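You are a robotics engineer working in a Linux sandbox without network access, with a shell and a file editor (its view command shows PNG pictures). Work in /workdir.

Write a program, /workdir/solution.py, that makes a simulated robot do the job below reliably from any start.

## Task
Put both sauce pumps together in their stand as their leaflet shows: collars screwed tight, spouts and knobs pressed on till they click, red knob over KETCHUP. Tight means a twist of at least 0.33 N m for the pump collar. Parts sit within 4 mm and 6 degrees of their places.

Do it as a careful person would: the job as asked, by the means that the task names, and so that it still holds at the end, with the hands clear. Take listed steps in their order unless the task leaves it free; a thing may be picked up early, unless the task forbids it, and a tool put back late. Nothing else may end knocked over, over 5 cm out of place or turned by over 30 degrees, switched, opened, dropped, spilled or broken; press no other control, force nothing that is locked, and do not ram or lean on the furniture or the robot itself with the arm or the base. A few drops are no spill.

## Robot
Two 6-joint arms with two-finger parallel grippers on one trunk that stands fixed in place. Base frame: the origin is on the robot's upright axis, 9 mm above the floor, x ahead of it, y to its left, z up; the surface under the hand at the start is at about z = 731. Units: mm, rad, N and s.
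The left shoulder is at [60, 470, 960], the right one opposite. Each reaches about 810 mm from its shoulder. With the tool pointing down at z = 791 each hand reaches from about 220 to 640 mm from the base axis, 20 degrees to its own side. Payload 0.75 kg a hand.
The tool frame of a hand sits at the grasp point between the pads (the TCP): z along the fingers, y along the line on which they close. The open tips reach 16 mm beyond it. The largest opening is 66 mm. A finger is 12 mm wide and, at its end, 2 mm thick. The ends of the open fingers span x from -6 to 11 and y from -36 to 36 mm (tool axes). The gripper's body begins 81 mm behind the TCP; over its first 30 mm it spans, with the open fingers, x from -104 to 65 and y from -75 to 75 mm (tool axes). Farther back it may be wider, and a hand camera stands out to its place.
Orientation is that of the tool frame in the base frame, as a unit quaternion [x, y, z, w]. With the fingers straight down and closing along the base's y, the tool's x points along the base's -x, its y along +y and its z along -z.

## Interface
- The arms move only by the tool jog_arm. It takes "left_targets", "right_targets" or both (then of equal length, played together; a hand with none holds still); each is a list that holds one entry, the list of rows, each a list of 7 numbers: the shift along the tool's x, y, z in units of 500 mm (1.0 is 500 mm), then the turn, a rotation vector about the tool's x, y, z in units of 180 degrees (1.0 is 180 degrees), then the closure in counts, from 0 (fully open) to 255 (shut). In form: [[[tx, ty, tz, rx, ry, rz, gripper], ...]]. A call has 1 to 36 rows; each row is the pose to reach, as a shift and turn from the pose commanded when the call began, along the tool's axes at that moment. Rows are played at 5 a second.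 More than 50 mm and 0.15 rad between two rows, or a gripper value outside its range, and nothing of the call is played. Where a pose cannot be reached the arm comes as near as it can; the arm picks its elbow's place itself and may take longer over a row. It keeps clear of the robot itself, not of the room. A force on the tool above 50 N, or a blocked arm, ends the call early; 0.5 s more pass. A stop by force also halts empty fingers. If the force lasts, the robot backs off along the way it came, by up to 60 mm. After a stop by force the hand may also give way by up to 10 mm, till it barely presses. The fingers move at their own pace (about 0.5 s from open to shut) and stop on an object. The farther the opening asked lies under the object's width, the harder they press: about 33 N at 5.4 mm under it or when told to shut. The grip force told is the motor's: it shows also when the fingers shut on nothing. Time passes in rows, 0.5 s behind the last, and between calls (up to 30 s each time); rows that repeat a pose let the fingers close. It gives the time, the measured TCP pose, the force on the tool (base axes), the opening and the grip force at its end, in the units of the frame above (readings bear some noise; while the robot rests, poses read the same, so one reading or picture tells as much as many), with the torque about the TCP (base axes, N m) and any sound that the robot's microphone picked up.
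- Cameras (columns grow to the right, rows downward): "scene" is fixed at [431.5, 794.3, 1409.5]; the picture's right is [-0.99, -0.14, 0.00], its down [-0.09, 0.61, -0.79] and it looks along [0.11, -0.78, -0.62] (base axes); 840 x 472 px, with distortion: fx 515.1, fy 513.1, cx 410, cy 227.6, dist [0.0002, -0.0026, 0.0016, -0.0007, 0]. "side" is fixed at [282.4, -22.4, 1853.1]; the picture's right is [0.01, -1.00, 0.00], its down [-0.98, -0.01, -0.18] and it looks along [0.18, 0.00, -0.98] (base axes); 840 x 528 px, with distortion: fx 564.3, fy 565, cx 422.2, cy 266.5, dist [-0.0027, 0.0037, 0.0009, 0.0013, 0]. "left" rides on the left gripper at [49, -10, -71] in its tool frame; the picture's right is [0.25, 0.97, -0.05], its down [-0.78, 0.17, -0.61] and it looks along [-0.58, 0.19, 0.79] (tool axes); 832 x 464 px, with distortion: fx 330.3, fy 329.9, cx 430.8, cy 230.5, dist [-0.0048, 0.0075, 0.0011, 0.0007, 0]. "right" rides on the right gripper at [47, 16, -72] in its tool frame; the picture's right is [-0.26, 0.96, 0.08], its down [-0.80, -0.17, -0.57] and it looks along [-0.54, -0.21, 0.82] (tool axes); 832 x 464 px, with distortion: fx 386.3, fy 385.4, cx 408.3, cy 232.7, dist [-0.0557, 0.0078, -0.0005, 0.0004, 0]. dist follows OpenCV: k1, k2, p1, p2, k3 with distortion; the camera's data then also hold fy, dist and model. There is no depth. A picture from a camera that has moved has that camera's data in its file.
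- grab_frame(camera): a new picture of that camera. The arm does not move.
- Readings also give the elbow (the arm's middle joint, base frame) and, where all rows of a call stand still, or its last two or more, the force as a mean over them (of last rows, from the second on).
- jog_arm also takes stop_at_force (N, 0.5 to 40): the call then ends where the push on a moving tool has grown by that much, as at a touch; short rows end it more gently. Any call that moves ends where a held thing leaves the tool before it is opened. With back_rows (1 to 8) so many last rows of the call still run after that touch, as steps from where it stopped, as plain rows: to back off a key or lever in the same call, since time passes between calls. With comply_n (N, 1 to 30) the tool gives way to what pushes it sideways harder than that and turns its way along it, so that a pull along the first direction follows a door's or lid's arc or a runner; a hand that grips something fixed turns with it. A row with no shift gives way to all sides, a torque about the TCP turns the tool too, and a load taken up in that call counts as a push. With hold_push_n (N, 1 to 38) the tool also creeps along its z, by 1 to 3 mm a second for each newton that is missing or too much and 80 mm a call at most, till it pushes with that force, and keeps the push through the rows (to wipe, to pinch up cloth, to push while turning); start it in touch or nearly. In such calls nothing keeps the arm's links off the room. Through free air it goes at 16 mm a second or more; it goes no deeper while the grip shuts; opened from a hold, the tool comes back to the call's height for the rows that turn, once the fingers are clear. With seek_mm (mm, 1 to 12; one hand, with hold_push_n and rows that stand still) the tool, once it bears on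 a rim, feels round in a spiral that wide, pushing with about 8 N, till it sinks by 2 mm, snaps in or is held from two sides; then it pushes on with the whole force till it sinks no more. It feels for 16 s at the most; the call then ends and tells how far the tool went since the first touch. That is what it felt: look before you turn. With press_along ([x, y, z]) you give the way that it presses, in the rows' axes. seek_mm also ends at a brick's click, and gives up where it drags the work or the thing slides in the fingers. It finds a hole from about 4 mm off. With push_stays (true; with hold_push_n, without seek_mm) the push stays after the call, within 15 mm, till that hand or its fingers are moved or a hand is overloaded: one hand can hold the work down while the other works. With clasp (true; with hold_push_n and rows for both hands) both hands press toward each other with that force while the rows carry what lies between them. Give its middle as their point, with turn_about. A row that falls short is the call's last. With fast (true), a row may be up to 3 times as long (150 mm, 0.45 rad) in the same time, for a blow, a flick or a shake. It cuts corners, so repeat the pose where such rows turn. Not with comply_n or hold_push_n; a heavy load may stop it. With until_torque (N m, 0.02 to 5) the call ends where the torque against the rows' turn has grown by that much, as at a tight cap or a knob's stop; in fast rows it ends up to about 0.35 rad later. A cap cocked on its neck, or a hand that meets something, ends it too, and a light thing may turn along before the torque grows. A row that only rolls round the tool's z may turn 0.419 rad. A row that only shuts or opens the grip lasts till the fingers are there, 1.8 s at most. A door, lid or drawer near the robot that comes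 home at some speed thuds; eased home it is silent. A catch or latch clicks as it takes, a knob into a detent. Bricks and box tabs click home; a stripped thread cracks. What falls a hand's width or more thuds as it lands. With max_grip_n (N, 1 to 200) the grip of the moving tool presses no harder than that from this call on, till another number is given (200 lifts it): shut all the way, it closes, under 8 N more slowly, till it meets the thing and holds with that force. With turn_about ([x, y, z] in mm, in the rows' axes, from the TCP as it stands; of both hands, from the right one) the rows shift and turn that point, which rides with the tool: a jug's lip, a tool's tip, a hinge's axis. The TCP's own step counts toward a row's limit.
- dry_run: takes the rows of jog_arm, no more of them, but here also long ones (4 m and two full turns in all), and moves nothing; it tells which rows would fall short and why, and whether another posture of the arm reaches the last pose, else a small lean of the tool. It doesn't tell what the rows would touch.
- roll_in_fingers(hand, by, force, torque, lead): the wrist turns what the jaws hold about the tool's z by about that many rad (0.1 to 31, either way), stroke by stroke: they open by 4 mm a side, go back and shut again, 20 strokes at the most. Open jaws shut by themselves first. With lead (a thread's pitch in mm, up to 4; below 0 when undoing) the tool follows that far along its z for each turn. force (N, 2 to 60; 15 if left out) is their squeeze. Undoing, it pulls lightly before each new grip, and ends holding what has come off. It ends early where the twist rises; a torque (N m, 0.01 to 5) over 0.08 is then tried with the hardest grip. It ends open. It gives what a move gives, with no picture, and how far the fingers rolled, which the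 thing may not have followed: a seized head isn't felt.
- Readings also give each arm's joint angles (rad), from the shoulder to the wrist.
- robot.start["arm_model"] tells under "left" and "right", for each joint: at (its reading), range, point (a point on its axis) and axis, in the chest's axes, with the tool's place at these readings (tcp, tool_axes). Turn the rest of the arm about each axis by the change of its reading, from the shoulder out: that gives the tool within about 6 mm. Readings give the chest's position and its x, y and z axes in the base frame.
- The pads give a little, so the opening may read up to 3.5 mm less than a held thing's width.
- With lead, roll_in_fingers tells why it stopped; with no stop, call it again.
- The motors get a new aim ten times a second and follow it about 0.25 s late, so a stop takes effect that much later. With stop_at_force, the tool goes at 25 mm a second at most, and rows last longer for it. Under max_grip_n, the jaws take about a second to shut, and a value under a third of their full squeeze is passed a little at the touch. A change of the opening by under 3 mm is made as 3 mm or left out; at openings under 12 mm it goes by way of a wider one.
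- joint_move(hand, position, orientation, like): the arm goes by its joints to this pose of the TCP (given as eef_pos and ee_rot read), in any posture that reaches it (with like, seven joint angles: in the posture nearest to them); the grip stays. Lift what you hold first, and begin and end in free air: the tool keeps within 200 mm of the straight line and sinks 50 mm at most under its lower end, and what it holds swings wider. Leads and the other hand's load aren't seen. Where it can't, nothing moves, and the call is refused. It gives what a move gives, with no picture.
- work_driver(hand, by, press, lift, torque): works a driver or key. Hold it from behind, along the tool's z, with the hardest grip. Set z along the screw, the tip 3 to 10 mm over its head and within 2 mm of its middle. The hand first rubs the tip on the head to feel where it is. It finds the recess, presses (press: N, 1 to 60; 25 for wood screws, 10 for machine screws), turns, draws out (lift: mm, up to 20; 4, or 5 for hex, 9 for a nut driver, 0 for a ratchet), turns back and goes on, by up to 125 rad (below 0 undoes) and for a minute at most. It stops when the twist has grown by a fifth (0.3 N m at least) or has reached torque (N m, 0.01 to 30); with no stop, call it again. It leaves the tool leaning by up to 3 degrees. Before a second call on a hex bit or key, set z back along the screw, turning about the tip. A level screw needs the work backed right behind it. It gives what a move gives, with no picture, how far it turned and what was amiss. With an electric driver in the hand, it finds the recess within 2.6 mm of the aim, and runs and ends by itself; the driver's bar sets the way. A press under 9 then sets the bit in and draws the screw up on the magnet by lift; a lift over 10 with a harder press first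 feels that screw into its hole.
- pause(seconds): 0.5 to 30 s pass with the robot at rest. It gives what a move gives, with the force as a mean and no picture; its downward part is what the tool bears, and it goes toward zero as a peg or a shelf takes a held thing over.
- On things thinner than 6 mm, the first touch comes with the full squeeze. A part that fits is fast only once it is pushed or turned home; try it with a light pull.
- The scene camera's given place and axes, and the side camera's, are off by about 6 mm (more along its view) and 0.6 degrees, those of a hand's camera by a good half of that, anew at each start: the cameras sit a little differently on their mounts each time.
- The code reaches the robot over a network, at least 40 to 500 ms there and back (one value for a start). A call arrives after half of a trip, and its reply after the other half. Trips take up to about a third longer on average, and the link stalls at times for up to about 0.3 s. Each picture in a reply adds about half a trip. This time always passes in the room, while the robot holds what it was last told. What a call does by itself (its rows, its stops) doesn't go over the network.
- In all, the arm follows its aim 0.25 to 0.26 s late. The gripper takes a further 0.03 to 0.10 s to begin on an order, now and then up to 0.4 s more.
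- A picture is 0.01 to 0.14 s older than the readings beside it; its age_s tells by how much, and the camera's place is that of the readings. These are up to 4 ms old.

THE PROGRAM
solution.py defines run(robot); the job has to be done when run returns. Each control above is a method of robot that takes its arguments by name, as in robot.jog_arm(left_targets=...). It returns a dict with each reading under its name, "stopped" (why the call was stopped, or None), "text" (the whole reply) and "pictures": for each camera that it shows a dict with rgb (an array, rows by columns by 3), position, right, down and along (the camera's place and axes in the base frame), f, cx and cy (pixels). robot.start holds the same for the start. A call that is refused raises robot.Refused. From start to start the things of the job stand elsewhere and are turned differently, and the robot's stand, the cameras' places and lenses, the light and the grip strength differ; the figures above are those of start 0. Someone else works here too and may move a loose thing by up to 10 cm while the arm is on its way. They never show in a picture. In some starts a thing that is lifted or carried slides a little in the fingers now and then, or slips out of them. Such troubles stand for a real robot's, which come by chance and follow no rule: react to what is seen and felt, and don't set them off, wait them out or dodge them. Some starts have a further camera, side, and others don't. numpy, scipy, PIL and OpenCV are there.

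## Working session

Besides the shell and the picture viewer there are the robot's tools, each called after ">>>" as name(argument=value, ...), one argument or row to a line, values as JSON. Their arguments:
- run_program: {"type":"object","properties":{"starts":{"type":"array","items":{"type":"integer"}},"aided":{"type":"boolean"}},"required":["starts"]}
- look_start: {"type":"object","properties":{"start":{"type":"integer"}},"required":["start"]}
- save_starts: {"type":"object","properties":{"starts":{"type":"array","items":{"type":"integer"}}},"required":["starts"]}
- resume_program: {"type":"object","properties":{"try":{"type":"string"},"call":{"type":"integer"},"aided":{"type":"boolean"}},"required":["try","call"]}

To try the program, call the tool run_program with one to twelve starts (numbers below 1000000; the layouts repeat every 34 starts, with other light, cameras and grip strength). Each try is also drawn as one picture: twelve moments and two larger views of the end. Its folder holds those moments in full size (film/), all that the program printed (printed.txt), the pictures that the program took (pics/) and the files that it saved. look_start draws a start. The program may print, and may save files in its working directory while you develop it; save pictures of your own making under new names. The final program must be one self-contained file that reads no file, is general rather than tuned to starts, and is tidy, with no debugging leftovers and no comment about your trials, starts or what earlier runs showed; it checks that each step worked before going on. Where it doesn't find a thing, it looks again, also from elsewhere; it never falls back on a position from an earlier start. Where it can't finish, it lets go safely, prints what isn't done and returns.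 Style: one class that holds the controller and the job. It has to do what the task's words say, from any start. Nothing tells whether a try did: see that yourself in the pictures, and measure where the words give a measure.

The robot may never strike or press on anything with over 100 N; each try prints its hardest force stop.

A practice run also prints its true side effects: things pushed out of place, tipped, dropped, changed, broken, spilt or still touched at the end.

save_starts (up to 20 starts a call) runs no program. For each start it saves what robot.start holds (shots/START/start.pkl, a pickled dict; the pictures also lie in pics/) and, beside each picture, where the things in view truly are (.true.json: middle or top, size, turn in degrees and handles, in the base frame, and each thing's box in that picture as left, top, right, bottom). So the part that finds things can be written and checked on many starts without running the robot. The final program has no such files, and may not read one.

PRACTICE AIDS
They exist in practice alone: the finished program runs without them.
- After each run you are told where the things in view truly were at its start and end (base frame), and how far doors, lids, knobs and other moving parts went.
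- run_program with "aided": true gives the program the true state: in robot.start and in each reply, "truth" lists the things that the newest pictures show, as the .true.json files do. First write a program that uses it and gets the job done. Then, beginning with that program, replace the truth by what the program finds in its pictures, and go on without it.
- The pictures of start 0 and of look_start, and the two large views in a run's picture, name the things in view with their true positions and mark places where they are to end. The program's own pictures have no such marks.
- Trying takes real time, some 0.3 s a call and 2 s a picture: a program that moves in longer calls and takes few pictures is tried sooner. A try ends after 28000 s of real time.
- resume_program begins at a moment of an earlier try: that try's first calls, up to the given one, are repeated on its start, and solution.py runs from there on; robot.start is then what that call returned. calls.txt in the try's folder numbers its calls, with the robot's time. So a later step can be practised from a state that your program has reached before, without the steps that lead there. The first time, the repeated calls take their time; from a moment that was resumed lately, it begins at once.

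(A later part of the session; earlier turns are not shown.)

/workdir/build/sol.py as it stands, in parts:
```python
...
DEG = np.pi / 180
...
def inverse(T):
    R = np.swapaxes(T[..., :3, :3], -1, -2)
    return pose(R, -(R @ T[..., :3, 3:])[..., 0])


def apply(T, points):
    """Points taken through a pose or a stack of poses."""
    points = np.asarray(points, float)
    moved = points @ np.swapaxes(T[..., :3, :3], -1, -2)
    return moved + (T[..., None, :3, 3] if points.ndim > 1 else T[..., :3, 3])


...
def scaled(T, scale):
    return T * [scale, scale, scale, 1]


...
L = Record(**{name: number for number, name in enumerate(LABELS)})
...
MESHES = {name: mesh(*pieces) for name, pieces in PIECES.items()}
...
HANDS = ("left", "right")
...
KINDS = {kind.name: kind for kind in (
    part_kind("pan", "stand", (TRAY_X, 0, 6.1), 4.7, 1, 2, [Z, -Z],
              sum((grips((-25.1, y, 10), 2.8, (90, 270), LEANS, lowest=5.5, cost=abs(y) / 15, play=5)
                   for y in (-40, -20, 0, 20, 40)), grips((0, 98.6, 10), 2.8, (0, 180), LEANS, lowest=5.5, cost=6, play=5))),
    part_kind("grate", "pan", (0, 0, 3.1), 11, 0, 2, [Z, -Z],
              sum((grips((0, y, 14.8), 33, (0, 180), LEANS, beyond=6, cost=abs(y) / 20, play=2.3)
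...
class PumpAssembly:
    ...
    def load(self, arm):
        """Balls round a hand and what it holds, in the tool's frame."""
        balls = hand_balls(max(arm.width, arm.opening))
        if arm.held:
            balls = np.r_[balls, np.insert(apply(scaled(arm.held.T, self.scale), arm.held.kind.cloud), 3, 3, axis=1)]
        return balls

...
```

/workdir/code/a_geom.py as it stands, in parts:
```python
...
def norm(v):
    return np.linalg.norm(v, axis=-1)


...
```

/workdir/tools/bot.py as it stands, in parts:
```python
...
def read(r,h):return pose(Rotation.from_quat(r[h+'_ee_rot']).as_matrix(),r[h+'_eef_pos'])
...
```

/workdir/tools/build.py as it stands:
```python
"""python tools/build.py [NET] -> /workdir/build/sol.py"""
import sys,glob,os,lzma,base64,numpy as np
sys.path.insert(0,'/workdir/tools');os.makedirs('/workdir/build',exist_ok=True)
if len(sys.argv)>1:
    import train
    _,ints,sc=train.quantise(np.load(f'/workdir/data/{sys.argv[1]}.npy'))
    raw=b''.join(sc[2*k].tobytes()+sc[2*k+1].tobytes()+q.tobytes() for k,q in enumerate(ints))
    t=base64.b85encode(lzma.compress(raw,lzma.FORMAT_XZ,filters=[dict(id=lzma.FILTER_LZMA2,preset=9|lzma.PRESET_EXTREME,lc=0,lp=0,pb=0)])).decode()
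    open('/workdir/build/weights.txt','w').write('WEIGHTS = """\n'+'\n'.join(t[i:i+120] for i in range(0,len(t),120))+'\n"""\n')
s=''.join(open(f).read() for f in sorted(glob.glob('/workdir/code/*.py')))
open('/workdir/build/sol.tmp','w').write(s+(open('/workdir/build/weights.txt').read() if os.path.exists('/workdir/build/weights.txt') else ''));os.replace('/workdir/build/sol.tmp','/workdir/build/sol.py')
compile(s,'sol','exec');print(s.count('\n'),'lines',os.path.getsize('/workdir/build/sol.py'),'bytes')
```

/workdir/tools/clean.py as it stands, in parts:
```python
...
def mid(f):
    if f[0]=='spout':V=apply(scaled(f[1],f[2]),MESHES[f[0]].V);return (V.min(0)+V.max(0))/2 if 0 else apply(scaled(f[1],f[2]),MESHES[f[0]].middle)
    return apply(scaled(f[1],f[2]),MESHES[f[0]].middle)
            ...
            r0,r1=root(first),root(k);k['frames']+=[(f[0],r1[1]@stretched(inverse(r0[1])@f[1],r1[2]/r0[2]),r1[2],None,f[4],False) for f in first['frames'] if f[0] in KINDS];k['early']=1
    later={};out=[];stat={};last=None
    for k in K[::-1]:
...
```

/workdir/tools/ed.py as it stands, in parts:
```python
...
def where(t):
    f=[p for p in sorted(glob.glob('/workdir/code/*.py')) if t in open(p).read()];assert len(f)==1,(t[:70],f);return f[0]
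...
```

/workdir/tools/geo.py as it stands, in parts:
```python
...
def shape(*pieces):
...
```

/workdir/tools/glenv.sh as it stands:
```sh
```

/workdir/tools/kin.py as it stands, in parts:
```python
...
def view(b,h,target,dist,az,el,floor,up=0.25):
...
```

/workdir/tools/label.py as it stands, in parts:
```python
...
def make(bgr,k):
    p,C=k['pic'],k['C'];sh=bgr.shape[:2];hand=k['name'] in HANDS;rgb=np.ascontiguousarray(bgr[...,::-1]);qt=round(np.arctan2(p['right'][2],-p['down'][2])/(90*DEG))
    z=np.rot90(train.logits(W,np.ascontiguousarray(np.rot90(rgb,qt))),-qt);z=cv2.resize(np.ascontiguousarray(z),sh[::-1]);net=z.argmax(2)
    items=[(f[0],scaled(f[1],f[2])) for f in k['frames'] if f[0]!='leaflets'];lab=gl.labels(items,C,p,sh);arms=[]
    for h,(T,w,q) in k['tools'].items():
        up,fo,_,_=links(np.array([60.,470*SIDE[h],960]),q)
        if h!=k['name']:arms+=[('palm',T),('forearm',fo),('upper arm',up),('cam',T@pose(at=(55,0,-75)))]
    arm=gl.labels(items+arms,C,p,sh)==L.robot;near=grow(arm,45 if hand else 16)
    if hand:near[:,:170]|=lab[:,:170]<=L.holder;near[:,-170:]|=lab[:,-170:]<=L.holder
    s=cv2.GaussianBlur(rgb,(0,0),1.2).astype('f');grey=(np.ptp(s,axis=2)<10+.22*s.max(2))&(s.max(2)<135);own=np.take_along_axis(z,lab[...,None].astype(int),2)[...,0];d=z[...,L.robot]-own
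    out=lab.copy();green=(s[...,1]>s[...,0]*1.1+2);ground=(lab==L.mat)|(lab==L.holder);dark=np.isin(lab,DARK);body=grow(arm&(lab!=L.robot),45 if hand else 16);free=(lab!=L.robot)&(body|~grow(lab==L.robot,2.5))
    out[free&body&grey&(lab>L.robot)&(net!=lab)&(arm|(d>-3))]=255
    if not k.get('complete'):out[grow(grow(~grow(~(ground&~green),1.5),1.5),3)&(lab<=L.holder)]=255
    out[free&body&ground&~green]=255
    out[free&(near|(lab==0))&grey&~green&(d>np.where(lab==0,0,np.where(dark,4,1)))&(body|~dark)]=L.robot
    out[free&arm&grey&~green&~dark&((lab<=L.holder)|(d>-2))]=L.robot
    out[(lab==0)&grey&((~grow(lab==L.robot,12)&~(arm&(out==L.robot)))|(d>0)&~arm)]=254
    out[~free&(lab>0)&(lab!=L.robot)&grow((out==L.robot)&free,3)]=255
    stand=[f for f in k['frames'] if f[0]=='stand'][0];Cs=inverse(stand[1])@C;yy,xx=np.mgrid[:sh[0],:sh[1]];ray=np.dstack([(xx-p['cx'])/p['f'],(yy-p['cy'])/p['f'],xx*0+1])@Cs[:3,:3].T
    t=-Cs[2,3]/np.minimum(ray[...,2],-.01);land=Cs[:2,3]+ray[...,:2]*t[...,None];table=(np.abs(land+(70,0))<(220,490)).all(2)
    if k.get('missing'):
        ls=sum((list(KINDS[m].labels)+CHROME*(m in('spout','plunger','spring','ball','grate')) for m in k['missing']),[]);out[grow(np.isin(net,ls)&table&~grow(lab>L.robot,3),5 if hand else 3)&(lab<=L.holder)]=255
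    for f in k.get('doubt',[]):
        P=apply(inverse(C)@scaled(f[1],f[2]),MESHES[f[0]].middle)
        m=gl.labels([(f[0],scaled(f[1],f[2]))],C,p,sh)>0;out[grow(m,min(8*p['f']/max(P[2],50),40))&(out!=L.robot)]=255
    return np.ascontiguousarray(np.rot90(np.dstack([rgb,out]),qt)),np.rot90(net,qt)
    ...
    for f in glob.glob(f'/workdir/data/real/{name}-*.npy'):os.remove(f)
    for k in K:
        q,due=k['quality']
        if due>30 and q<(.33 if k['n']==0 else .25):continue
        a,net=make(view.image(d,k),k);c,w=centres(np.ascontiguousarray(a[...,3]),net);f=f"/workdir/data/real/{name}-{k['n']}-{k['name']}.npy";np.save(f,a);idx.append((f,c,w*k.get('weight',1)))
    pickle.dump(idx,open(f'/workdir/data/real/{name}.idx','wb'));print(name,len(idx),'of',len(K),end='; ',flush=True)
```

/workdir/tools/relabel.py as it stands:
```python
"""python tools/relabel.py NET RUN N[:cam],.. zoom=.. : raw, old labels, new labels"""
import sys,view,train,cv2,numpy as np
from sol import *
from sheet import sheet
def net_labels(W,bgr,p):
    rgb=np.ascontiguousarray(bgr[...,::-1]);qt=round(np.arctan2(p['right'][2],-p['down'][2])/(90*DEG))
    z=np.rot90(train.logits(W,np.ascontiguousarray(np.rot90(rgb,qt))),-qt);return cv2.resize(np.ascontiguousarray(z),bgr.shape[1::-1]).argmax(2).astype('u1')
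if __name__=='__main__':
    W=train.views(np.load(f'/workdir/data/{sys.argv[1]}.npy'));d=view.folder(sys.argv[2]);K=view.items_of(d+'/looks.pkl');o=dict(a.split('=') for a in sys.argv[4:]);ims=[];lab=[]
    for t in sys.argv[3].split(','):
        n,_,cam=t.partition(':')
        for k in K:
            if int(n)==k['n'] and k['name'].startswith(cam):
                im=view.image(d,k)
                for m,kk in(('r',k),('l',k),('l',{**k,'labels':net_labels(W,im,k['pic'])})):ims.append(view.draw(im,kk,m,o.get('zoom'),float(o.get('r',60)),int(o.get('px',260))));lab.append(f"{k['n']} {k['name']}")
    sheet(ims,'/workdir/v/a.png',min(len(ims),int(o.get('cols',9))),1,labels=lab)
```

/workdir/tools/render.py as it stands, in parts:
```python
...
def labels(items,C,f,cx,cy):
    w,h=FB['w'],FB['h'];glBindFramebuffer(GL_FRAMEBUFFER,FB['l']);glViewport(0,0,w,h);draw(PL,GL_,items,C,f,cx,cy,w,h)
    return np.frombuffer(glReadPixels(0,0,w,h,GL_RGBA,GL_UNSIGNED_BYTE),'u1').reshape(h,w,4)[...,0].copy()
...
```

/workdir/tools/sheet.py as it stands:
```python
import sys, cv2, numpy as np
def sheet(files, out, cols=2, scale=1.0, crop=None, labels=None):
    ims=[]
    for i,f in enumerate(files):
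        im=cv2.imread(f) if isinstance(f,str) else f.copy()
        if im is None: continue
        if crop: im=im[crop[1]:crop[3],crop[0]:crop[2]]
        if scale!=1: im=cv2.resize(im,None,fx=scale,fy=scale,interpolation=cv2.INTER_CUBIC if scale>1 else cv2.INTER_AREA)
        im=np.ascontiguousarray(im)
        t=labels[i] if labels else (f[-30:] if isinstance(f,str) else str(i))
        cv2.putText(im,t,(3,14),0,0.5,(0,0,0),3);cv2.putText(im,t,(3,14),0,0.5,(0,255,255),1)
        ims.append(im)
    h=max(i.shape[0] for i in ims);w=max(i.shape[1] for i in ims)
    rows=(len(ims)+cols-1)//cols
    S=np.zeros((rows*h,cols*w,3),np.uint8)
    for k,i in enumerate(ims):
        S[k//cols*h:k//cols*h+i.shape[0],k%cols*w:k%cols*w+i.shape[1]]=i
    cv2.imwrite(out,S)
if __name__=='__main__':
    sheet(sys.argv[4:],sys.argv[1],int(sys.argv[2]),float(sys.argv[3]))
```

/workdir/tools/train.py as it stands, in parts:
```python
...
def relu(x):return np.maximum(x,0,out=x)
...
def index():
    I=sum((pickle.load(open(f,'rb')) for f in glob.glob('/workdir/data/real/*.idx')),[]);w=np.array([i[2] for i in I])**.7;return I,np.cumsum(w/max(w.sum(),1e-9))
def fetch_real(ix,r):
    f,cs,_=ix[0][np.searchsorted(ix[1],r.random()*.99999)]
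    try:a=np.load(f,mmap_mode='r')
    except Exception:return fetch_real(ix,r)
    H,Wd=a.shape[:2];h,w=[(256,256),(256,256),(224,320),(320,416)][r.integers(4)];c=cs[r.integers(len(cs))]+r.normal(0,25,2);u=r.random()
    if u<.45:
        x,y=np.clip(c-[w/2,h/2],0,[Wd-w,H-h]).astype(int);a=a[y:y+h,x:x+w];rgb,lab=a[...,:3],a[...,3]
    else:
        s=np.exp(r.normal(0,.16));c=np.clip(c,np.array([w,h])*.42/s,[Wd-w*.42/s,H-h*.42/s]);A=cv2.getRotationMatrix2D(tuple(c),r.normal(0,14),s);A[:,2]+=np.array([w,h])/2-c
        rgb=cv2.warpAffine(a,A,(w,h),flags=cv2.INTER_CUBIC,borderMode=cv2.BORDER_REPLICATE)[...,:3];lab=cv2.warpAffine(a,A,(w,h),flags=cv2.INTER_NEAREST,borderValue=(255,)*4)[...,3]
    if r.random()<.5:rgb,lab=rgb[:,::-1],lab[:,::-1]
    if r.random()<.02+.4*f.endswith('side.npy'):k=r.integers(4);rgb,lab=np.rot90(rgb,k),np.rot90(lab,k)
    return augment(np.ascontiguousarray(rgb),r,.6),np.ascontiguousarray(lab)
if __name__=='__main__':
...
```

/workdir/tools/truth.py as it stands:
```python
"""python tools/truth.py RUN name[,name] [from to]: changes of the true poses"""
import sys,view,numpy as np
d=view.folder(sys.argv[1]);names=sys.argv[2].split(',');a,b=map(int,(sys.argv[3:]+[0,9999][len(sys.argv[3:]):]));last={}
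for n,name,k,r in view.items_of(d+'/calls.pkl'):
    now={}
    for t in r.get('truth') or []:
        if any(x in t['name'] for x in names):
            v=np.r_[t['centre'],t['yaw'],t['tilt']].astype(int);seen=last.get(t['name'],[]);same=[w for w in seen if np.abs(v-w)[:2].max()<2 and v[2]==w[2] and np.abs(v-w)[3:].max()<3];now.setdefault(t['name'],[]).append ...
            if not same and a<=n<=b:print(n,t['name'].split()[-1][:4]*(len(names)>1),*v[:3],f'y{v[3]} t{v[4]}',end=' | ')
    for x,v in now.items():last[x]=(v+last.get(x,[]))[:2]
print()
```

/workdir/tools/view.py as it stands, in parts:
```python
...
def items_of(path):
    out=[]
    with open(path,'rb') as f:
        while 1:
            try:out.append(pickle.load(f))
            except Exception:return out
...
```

```bash
cd /workdir && . tools/env.sh && n=$(grep -m1 "held thing" runs/021_start69/trace.txt | awk '{print $1}'); tr_ 021_69 $((n-6)) $((n+12)) 150 | grep -v "xx \|real"; python tools/truth.py 021_69 lid,jar,plunger,barrel $((n-3)) $((n+12)); tr_ 021_69 244 266 150 | grep "look\|find\|xx" | head -30;  python tools/relabel.py n5 021_69 246,247,248,250,252,254 zoom=377,-90,765 r=80 px=260 cols=9
```

```text
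25 glide L [454. 235.9 797. ] t10 a-20 err [0.4 -0.1 1.1] [0.1 0.1 -0.1] F [0.7 0.4 2.4] Mz -0.05 w 11.5
26 look L stand 0.78 pan23:0.92
27 glide L [454.8 235.2 780.8] t10 a-20 err [-0.2 -0.1 0.6] [0.1 0.2 -0.1] F [0.2 0.2 2. ] Mz 0.01 w 11.5
27 -> [454.8 235.2 780.8] t10 a-20
28 open_to L 0.00 -> 1.9
29 glide L [454.8 235.2 815.8] t10 a-20 err [-1.8 1. -2.5] [0.2 0.3 0.1] F [-1.2 0.3 -4.1] Mz 0.0 w 1.9
30 look L stand 0.51 pan23:0.47 held [419.7 148.1 789.5] tilt 1.0 yaw -19.4
30 insert L pan#0
30 carry L arr(1, 4, 4) 17.30
31 !! stopped in row 25 (left hand): the held thing L the tool; the commanded pose is now the measured one
31 recover
31 withdraw left
32 open_to L 12.24 -> 12.2
33 hop L [493.6 19.6 887.9] t18 a-29 err [1.8 13.5 -4.9] 
34 glide L [488.2 21.9 929.5] t18 a-29 err [-1.6 0.3 -1.2] [-0. -0. 0.3] F [1.5 0.9 -2.9] Mz 0.04 w 12.2
34 seek pan#23
36 look scene side stand 0.71 bar30:0.00 plu33:0.50 spr38:0.56 bal41:0.34
36 find barrel#30 0.00 [437.3 -91.8 758.1] tilt 0.0 yaw -175.9 
36 watch R [491.4 -76. 765. ] rise=65 nearest=300
37 hop R [503.9 -396.3 968.4] t13 a-173 err [3.4 13.1 -1. ] 
38 travel R [389.7 -169.9 930.1] t7 a58 err [0.4 1.3 2.3] 
39 look R stand 0.66 lid27:0.40 bar30:0.00 plu34:0.50
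39 find barrel#30 0.00 [437.2 -91.6 757.6] tilt 0.0 yaw 97.1 
39 find pan#23 0.49 [467.4 -107.9 775. ] tilt 18.5 yaw -172.2
39 choose pan#0 -> pan#23
39 pose_in pan [-5.4 -17.7 7.5 -36.8 -69.1 9.8] 0.49107142857142855
39 plan pan#23 [501.4 -41.4 765.4] t180 a37 6 -> {cost=14.24 arm=right grip=44 spot=None} 
39 pick R pan#23 44
39 approach R pan#23 {tips=arr(348, 4, 4) widths=arr(348,) openings=arr(348,) costs=arr(348,)} 44
40 travel R [463.6 -198.4 850.9] t23 a-9 err [-1.2 -0.8 -1. ] 
41 look R stand 0.65 sta1:0.14 pan23:0.63 jar25:0.05 lid27:0.50 spo31:0.59
41 find stand#1 0.62 [588.5 -42.8 761.4] tilt 2.2 yaw -1.3 
41 find jar#25 0.00 [660.4 -230.2 757.2] tilt 0.0 yaw 69.1
42 glide R [471.2 -199.7 816.1] t20 a3 err [0.4 -0.4 0.4] [0.1 0. -0. ] F [0.4 0.7 2.3] Mz -0.04 w 12.2
43 look R stand 0.67 pan23:0.78 jar25:0.36
31 barr 378 -93 768 y-87 t94 | 39 plun 446 -10 793 y-144 t0 | 
244 look L R stand 0.72 gra24:0.44 bar29:0.97 spo31:0.41 spo32:0.44 spr37:0.58
246 look R stand 0.65 pan23:0.44 bar30:0.00 plu34:0.49
246 find barrel#30 0.00 [437.8 -91.9 758.3] tilt 0.1 yaw -90.6 
246 xx approach RuntimeError('the barrel has moved')
246 xx pick RuntimeError('the barrel has moved')
248 look scene side stand 0.68 sta1:0.57 gra24:0.53 bar29:0.58 plu34:0.24 col36:0.45 spr38:0.31
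250 look R stand 0.73 plu34:0.40 spr37:0.55
250 find barrel#30 0.00 [437.8 -91.9 758.3] tilt 0.1 yaw 99.3 
250 find barrel#30 0.00 [437.8 -91.9 758.3] tilt 0.1 yaw -90.6 
250 look_round right
252 look R stand 0.68 spo31:0.54 plu34:0.43
254 look R stand 0.76 spr37:0.53
256 look R stand 0.79 sta1:0.58
258 look R stand 0.72 sta1:0.52 kno39:0.58
258 find barrel#30 0.00 [437.8 -91.9 758.4] tilt 0.1 yaw 99.3
258 look_round left
260 look L stand 0.77
262 look L stand 0.81
264 look L stand 0.75 pan23:0.48 spo32:0.52 bal42:0.00
264 find ball#42 0.00 [533.3 299.4 758.5] tilt 0.1 yaw 0.3 
266 look L stand 0.80 spo32:0.33 spr38:0.58
266 find barrel#30 0.00 [437.8 -92. 758.5] tilt 0.1 yaw -90.6
266 find barrel#30 0.00 [437.8 -92. 758.5] tilt 0.1 yaw 99.3
266 xx choose RuntimeError('the barrel is not to be seen')
```

View /workdir/v/a.png

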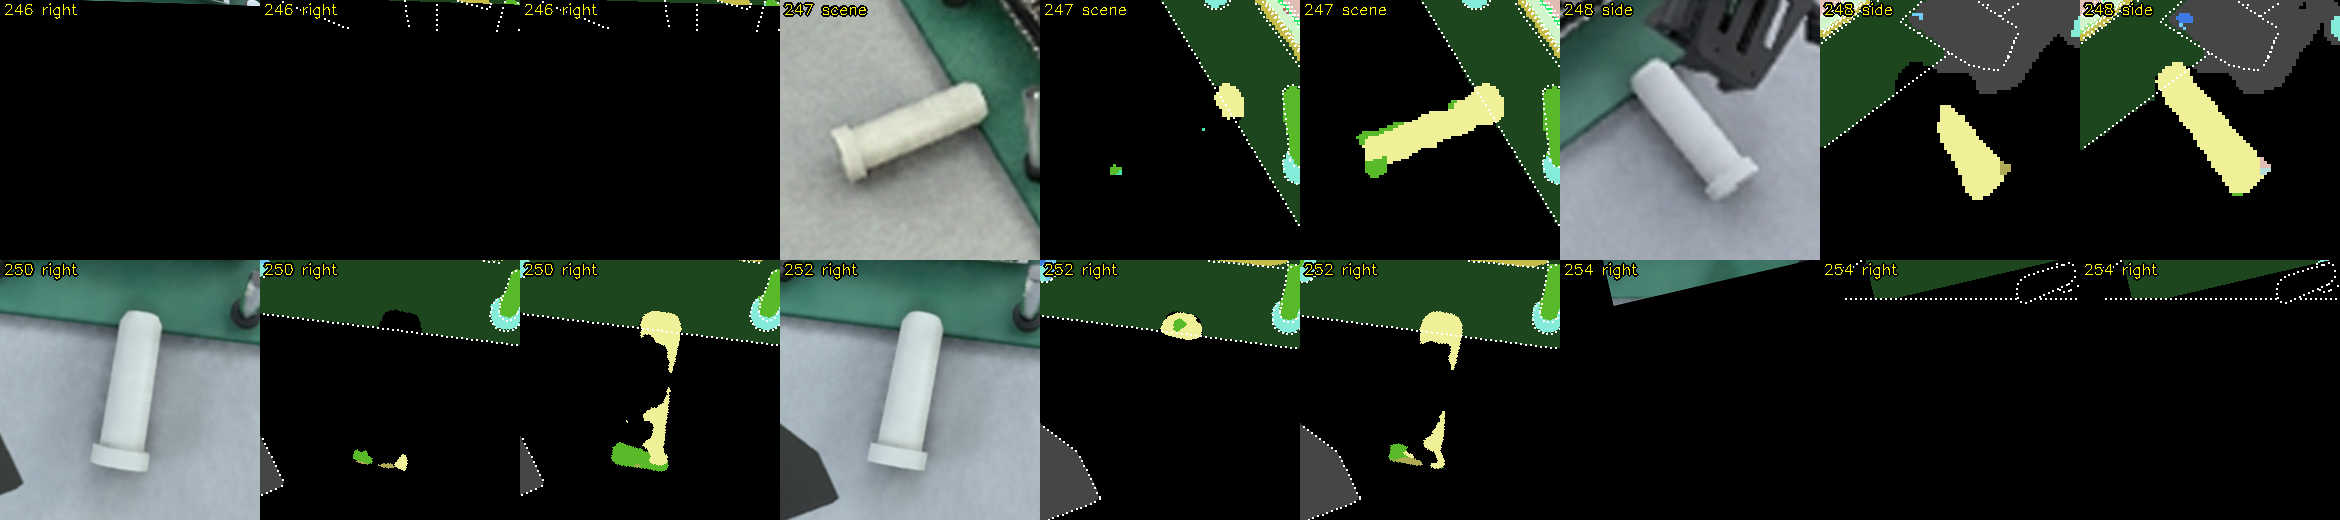

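```bash
cd /workdir && . tools/env.sh && python tools/build.py n5 && sed -i 's/n4/n5/' tools/build.py && cat > tools/cutouts.py <<'E'
"""python tools/cutouts.py : collects whole, well-fitted real parts -> data/cut.pkl"""
import glob,os,pickle,view,gl,cv2,numpy as np
from sol import *
out={}
for d in sorted(glob.glob('/workdir/runs/*')+glob.glob('/workdir/boot/*')):
    name=os.path.basename(d)
    if not os.path.exists(f'/workdir/data/real/{name}.idx'):continue
    for k in view.items_of(d+('/clean.pkl' if os.path.exists(d+'/clean.pkl') else '/looks.pkl')):
        path=f"/workdir/data/real/{name}-{k['n']}-{k['name']}.npy";p=k['pic'];a=None
        if not os.path.exists(path) or np.random.random()>k.get('weight',1):continue
        for f in k['frames']:
            if f[0] not in KINDS or (f[3] or 0)<.55:continue
            P=apply(inverse(k['C'])@scaled(f[1],f[2]),MESHES[f[0]].V)
            if P[:,2].min()<30:continue
            uv=P[:,:2]/P[:,2:]*p['f']+[p['cx'],p['cy']]
            if a is None:qt=round(np.arctan2(p['right'][2],-p['down'][2])/(90*DEG));a=np.rot90(np.load(path),-qt);m=a[...,3]==L.mat;mat=np.percentile(a[m][::7,:3],65,axis=0) if m.sum()>3000 else None
            (x0,y0),(x1,y1)=uv.min(0).astype(int)-5,uv.max(0).astype(int)+6
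            if mat is None or min(x0,y0)<0 or x1>a.shape[1] or y1>a.shape[0]:continue
            own=gl.labels([(f[0],scaled(f[1],f[2]))],k['C'],p,a.shape[:2])[y0:y1,x0:x1];c=a[y0:y1,x0:x1].copy()
            if (c[...,3]==own)[own>0].mean()<.96:continue
            c[...,3]=own;out.setdefault((f[0],k['name'] in HANDS),[]).append((np.ascontiguousarray(np.rot90(c,qt)),mat))
for k,v in out.items():np.random.shuffle(v);del v[300:]
pickle.dump(out,open('/workdir/data/cut.pkl','wb'));print({k:len(v) for k,v in out.items()},os.path.getsize('/workdir/data/cut.pkl')>>20,'MB')
E
python tools/clean.py 021_86 021_69 021_75 021_71; (python tools/label.py n5 runs/021_start75 & python tools/label.py n5 runs/021_start71; wait) ; time python tools/cutouts.py; sed -n '1,15p;73,80p' tools/train.py | cut -c1-400
```

```text
1826 lines 430091 bytes
021_86 36 of 70 doubts {'barrel': 35, 'pan': 10, 'knob': 2, 'spout': 5}
021_69 174 of 200 doubts {'barrel': 44, 'jar': 2, 'plunger': 2}
021_75 358 of 401 doubts {'spout': 5, 'knob': 7, 'spring': 12}
021_71 343 of 379 doubts {'spout': 27, 'knob': 6, 'pan': 2}
{('ball', False): 110, ('jar', False): 157, ('lid', False): 117, ('collar', False): 164, ('knob', False): 198, ('pan', False): 25, ('spring', False): 98, ('spring', True): 204, ('lid', True): 115, ('collar', True): 300, ('knob', True): 300, ('pan', True): 52, ('ball', True): 247, ('spout', True): 41, ('jar', True): 64, ('barrel', True): 90, ('grate', True): 40, ('plunger', True): 150, ('plunger', False): 66, ('grate', False): 52, ('barrel', False): 113, ('spout', False): 18} 68 MB
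"""python tools/train.py NAME STEPS LR REALSHARE [INIT] ; start several for more cores (shared weights)."""
import sys,os,glob,time,pickle,numpy as np,cv2
from scipy.linalg.blas import sgemm
from scipy.sparse import csr_matrix
sys.path.insert(0,'/workdir/src');from a_geom import LABELS,L
cv2.setNumThreads(1)
CH=[32,48,64,64,64];K=len(LABELS)
SH=[(48,32),(288,32)]
for a,b in zip(CH,CH[1:]):SH+=[(4*a,b),(9*b,b),(9*b,b)]
for a,b in zip(CH[::-1],CH[-2::-1]):SH+=[(a,b),(9*b,b)]
SH+=[(32,K)];NP=sum((a+1)*b for a,b in SH)
def views(f):
    o=0;W=[]
    for a,b in SH:m=f[o:o+(a+1)*b].reshape(a+1,b);W.append((m[:-1],m[-1]));o+=m.size
    return W
def one(W,G,rgb,lab,r):
    y,x,wt=sample(lab*(lab!=254),r)
    if len(y)<50:return 0,0
    f,tape=forward(W,rgb);h,w,c=f.shape;fy=np.clip(y/2+.75,1,h-2.001);fx=np.clip(x/2+.75,1,w-2.001);iy,ix=fy.astype(int),fx.astype(int);fy-=iy;fx-=ix;i=iy*w+ix;n=len(i)
    S=csr_matrix((np.c_[(1-fy)*(1-fx),(1-fy)*fx,fy*(1-fx),fy*fx].astype('f').ravel(),np.c_[i,i+1,i+w,i+w+1].ravel(),np.arange(n+1)*4),(n,h*w));p=S@f.reshape(-1,c);z=p@W[-1][0]+W[-1][1];z-=z.max(1)[:,None];np.maximum(z,-22,out=z);np.exp(z,out=z);z/=z.sum(1)[:,None];t=lab[y,x];t=np.where(t==254,L.robot*(z[:,L.robot]>z[:,0]),t);pt=z[np.arange(n),t]
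    if G is not None:
        z-=.0002/K;z[np.arange(n),t]-=.9998;z*=np.float32(wt/3072);G[-1][0][:]+=p.T@z;G[-1][1][:]+=z.sum(0);backward(W,G,edge0((S.T@(z@W[-1][0].T)).reshape(h,w,c)),tape)
    return -np.log(pt).mean()*wt,wtTraceback (most recent call last):
  File "/workdir/tools/label.py", line 48, in <module>
    a,net=make(view.image(d,k),k);c,w=centres(np.ascontiguousarray(a[...,3]),net);f=f"/workdir/data/real/{name}-{k['n']}-{k['name']}.npy";np.save(f,a);idx.append((f,c,w*k.get('weight',1)))
          ~~~~^^^^^^^^^^^^^^^^^^^
  File "/workdir/tools/label.py", line 32, in make
    ls=sum((list(KINDS[m].labels)+CHROME*(m in('spout','plunger','spring','ball','grate')) for m in k['missing']),[]);out[grow(np.isin(net,ls)&table&~grow(lab>L.robot,3),5 if hand else 3)&(lab<=L.holder)]=255
  File "/workdir/tools/label.py", line 32, in <genexpr>
    ls=sum((list(KINDS[m].labels)+CHROME*(m in('spout','plunger','spring','ball','grate')) for m in k['missing']),[]);out[grow(np.isin(net,ls)&table&~grow(lab>L.robot,3),5 if hand else 3)&(lab<=L.holder)]=255
                 ^^^^^^^^^^^^^^^
AttributeError: 'types.SimpleNamespace' object has no attribute 'labels'
Traceback (most recent call last):
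  File "/workdir/tools/label.py", line 48, in <module>
    a,net=make(view.image(d,k),k);c,w=centres(np.ascontiguousarray(a[...,3]),net);f=f"/workdir/data/real/{name}-{k['n']}-{k['name']}.npy";np.save(f,a);idx.append((f,c,w*k.get('weight',1)))
          ~~~~^^^^^^^^^^^^^^^^^^^
  File "/workdir/tools/label.py", line 32, in make
    ls=sum((list(KINDS[m].labels)+CHROME*(m in('spout','plunger','spring','ball','grate')) for m in k['missing']),[]);out[grow(np.isin(net,ls)&table&~grow(lab>L.robot,3),5 if hand else 3)&(lab<=L.holder)]=255
  File "/workdir/tools/label.py", line 32, in <genexpr>
    ls=sum((list(KINDS[m].labels)+CHROME*(m in('spout','plunger','spring','ball','grate')) for m in k['missing']),[]);out[grow(np.isin(net,ls)&table&~grow(lab>L.robot,3),5 if hand else 3)&(lab<=L.holder)]=255
                 ^^^^^^^^^^^^^^^
AttributeError: 'types.SimpleNamespace' object has no attribute 'labels'

real	0m10.904s
user	0m8.678s
sys	0m1.357s
```

```bash
cd /workdir && . tools/env.sh && python - <<'E'
s=open('tools/label.py').read()
s=s.replace("list(KINDS[m].labels)","list(np.unique(KINDS[m].shape.labels))")
s=s.replace("    for f in k.get('doubt',[]):","""    for at,rad in k.get('spheres',[]):
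        P=apply(inverse(C),at)
        if P[2]>rad:out[(np.hypot(xx-p['cx']-P[0]/P[2]*p['f'],yy-p['cy']-P[1]/P[2]*p['f'])<rad*p['f']*norm(P)/P[2]**2)&(out!=L.robot)]=255
    for f in k.get('doubt',[]):""")
open('tools/label.py','w').write(s)
s=open('tools/clean.py').read()
s=s.replace("    later={};out=[]","""    gone=[]
    for k in K:
        far=lambda kind,at:min([norm(mid(f)-at) for f in k['frames'] if f[0]==kind],default=99)>25
        T=[(t['name'].split()[-1],np.array(t['centre'])) for t in k.get('truth') or [] if t['name'].split()[-1] in KINDS]
        gone=[g for g in gone if not any(g[0]==n and norm(g[1]-at)<10 for n,at in T) and sum(n==g[0] for n,_ in T)<len(KINDS[g[0]].bays)]
        gone=[g for g in gone+T if far(*g)];k['spheres']=[(at,MESHES[n].radius+15) for n,at in gone]
    later={};out=[]""")
open('tools/clean.py','w').write(s)
s=open('tools/train.py').read()
s=s.replace("def fetch_real(ix,r):","""def ungreen(rgb,mat,to):
    x=rgb.astype('f');w=np.array([-1,1,0],'f');g=cv2.GaussianBlur(x@w-.035*x[...,1],(0,0),.6)/max(mat@w-.035*mat[1],12)
    return (x+np.clip(g,0,1.25)[...,None]*(to-mat).astype('f'))
def table_colour(mat,r):return np.minimum(mat[1]*r.uniform(1.1,1.9),225)*np.exp(r.normal(0,.025,3))
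CUT=[]
def paste(rgb,lab,mat,r):
    if not CUT:CUT.extend(v for k,v in pickle.load(open('/workdir/data/cut.pkl','rb')).items() for _ in range((1+2*k[1])*(3 if k[0]=='barrel' else 2 if k[0] in('ball','spring','spout','plunger') else 1)))
    h,w=lab.shape;x=rgb.astype('f');good=np.flatnonzero(((lab==0)*(rgb[...,1]>90)|(lab==L.mat)&(r.random()<.5)|(lab>3)&(r.random()<.15))[::8,::8])
    for _ in range(r.integers(1,4)*(len(good)>60)):
        v=CUT[r.integers(len(CUT))];c,m=v[r.integers(len(v))];j=good[r.integers(len(good))];at=np.array([j%(w//8),j//(w//8)])*8;s=min(np.exp(r.normal(.05,.22)),220/max(c.shape[:2]))
        y=(ungreen(c[...,:3],m,table_colour(m,r)) if lab[at[1],at[0]]!=L.mat else c[...,:3].astype('f'))*np.float32(np.clip(mat[1]/m[1],.75,1.3)**.7);l=c[...,3]
        if r.random()<.5:y,l=y[:,::-1],l[:,::-1]
        A=cv2.getRotationMatrix2D((c.shape[1]/2,c.shape[0]/2),r.uniform(-180,180)*(1 if r.random()<.7 else .15),s);A[:,2]+=at-np.array(c.shape[1::-1])/2
        l2=cv2.warpAffine(np.ascontiguousarray(l),A,(w,h),flags=cv2.INTER_NEAREST);front=(lab!=L.robot)&(lab!=255);al=cv2.warpAffine(cv2.GaussianBlur((l>0).astype('f'),(0,0),r.uniform(.6,1.1)),A,(w,h))
        sg=max(c.shape[:2])*s*r.uniform(.03,.12);sh=cv2.warpAffine(cv2.GaussianBlur(al[::4,::4],(0,0),sg/4+.3),np.c_[4*np.eye(2),r.normal(0,sg,2)],(w,h));x*=(1-r.uniform(0,.45)*sh*front)[...,None]
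        x+=(al*front)[...,None]*(cv2.warpAffine(np.ascontiguousarray(y),A,(w,h),flags=cv2.INTER_CUBIC,borderMode=cv2.BORDER_REPLICATE)-x);lab=np.where((l2>0)&front,l2,lab)
    return cv2.convertScaleAbs(relu(x)),lab
def fetch_real(ix,r):""")
s=s.replace("    H,Wd=a.shape[:2];h,w=","    t=np.array(a[4::12,4::12]);t=t[t[...,3]==L.mat][:,:3];mat=np.percentile(t,65,axis=0) if len(t)>20 else np.array([55.,115,90])\n    H,Wd=a.shape[:2];h,w=")
s=s.replace("""    if r.random()<.02+.4*f.endswith('side.npy'):k=r.integers(4);rgb,lab=np.rot90(rgb,k),np.rot90(lab,k)
""","""    bare=r.random()<.3 and (lab[::8,::8]==L.mat).mean()>.25
    if r.random()<.03+.4*(f.endswith('side.npy') or bare):k=r.integers(4);rgb,lab=np.rot90(rgb,k),np.rot90(lab,k)
    rgb,lab=np.ascontiguousarray(rgb),np.ascontiguousarray(lab)
    if bare:rgb=cv2.convertScaleAbs(relu(ungreen(rgb,mat,table_colour(mat,r))));lab=np.where(lab==L.holder,255,lab*(lab!=L.mat)).astype('u1')
    if r.random()<.3:rgb,lab=paste(rgb,lab,mat,r)
""")
open('tools/train.py','w').write(s)
E
python - <<'E'
import train,view,numpy as np,time
from sheet import sheet
r=np.random.default_rng(3);ix=train.index();ims=[]
o,u=train.paste,train.ungreen;hit=[]
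train.paste=lambda *a:(hit.append(1),o(*a))[1];train.ungreen=lambda *a:(hit.append(1),u(*a))[1]
t=time.time();n=0
while len(ims)<40:
    hit.clear();a,l=train.fetch_real(ix,r);n+=1
    if hit:ims+=[a[:224,:256,::-1],view.PAL[l][:224,:256]]
print((time.time()-t)/n)
sheet(ims,'/workdir/v/a.png',8,1)
E
```

```text
0.0072401234360991934
```

View /workdir/v/a.png

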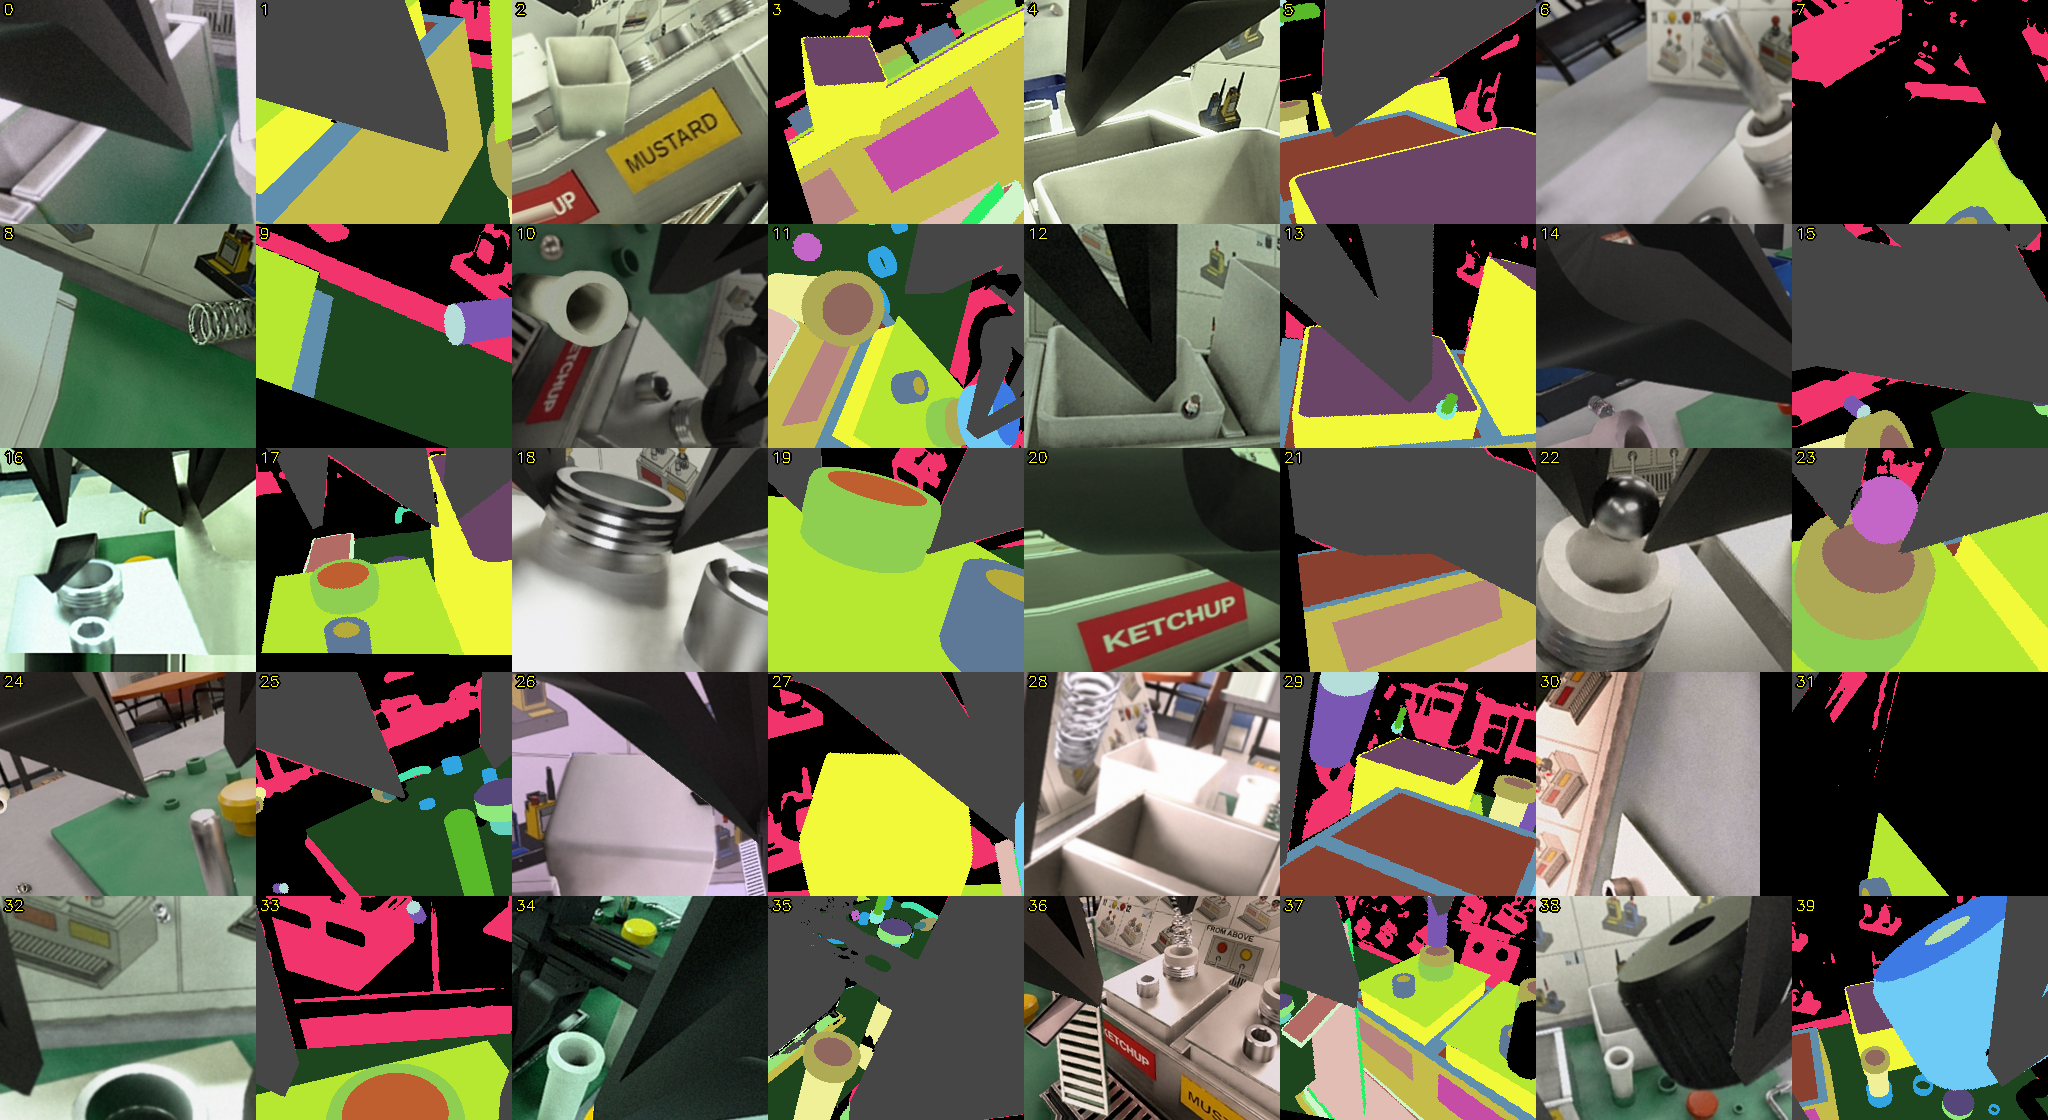

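```bash
cd /workdir && . tools/env.sh && python tools/clean.py 021_86 021_69 021_75 021_71 >/dev/null; (python tools/label.py n5 runs/021_start75 & python tools/label.py n5 runs/021_start71 runs/021_start86; wait) ; python - <<'E'
s=open('tools/cutouts.py').read()
s=s.replace("for k,v in out.items():np","""for path in np.random.permutation(glob.glob('/workdir/data/syn_*.npy'))[:30]:
    for a in np.load(path,mmap_mode='r'):
        a=np.array(a);lab=a[...,3];m=lab==L.mat;mat=np.percentile(a[m][::7,:3],65,axis=0) if m.sum()>1000 else np.array([55.,115,90])
        n,cc,st,_=cv2.connectedComponentsWithStats((lab>L.mat).astype('u1'))
        for i,(x,y,w,h,area) in enumerate(st):
            if not i or area<100 or min(x,y)<5 or x+w>250 or y+h>250:continue
            c=a[y-5:y+h+5,x-5:x+w+5].copy();c[...,3]*=cc[y-5:y+h+5,x-5:x+w+5]==i;ls=set(np.unique(c[...,3]))-{0}
            for name,kind in KINDS.items():
                if ls<=set(kind.shape.labels) and max(w,h)>.9*min(2*kind.shape.radius,80):out.setdefault((name,.5),[]).append((c,mat))
for k,v in out.items():np""").replace("print({k:len(v) for k,v in out.items()}","print({k[0]:len(v) for k,v in out.items() if k[1]==.5}")
open('tools/cutouts.py','w').write(s)
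s=open('tools/train.py').read()
s=s.replace("range((1+2*k[1])*","range(int(1+2*(k[1]>0))*").replace("def paste(rgb,lab,mat,r):","def paste(rgb,lab,mat,r,count):").replace("range(r.integers(1,4)*(len(good)>60))","range(count*(len(good)>60))")
s=s.replace("def fetch_real(ix,r):\n","def fetch_real(ix,r,open_=None):\n    if open_ is None:open_=r.random()<.25\n")
s=s.replace("    if u<.45:\n","""    if open_:
        t=np.array(a[4::12,4::12]);g=t[...,1].astype('f');flat=(t[...,3]==L.mat)|(t[...,3]==0)&(g>100)&(cv2.dilate(g,None)-cv2.erode(g,None)<30);flat=cv2.blur(flat.astype('f'),(h//12,h//12),borderType=cv2.BORDER_CONSTANT);j=np.flatnonzero(flat>.5)
        if len(j)<r.uniform(1,300) or (t[...,3]==L.mat).mean()<.08:return fetch_real(ix,r,True)
        j=r.choice(j);c=np.array([j%flat.shape[1],j//flat.shape[1]])*12.
    if u<.45:
""")
s=s.replace("bare=r.random()<.3 and (lab[::8,::8]==L.mat).mean()>.25","bare=r.random()<.3+.2*open_ and (lab[::8,::8]==L.mat).mean()>.2").replace("if r.random()<.3:rgb,lab=paste(rgb,lab,mat,r)","if r.random()<.1+.8*open_:rgb,lab=paste(rgb,lab,mat,r,r.integers(1,3)+2*open_)")
open('tools/train.py','w').write(s)
E
python tools/cutouts.py; python - <<'E'
import train,view,numpy as np,time
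from sheet import sheet
r=np.random.default_rng(3);ix=train.index();ims=[]
t=time.time()
for n in range(32):
    a,l=train.fetch_real(ix,r,True);ims+=[a[:224,:256,::-1]]
print((time.time()-t)/32)
sheet(ims,'/workdir/v/a.png',8,1)
E
```

```text
021_start71 339 of 339; 021_start75 359 of 359; 021_start86 35 of 35; {'ball': 300, 'spout': 300, 'spring': 300, 'grate': 100, 'knob': 300, 'plunger': 288, 'collar': 275, 'lid': 77, 'barrel': 54, 'pan': 9, 'jar': 19} 133 MB
0.01951742172241211
```

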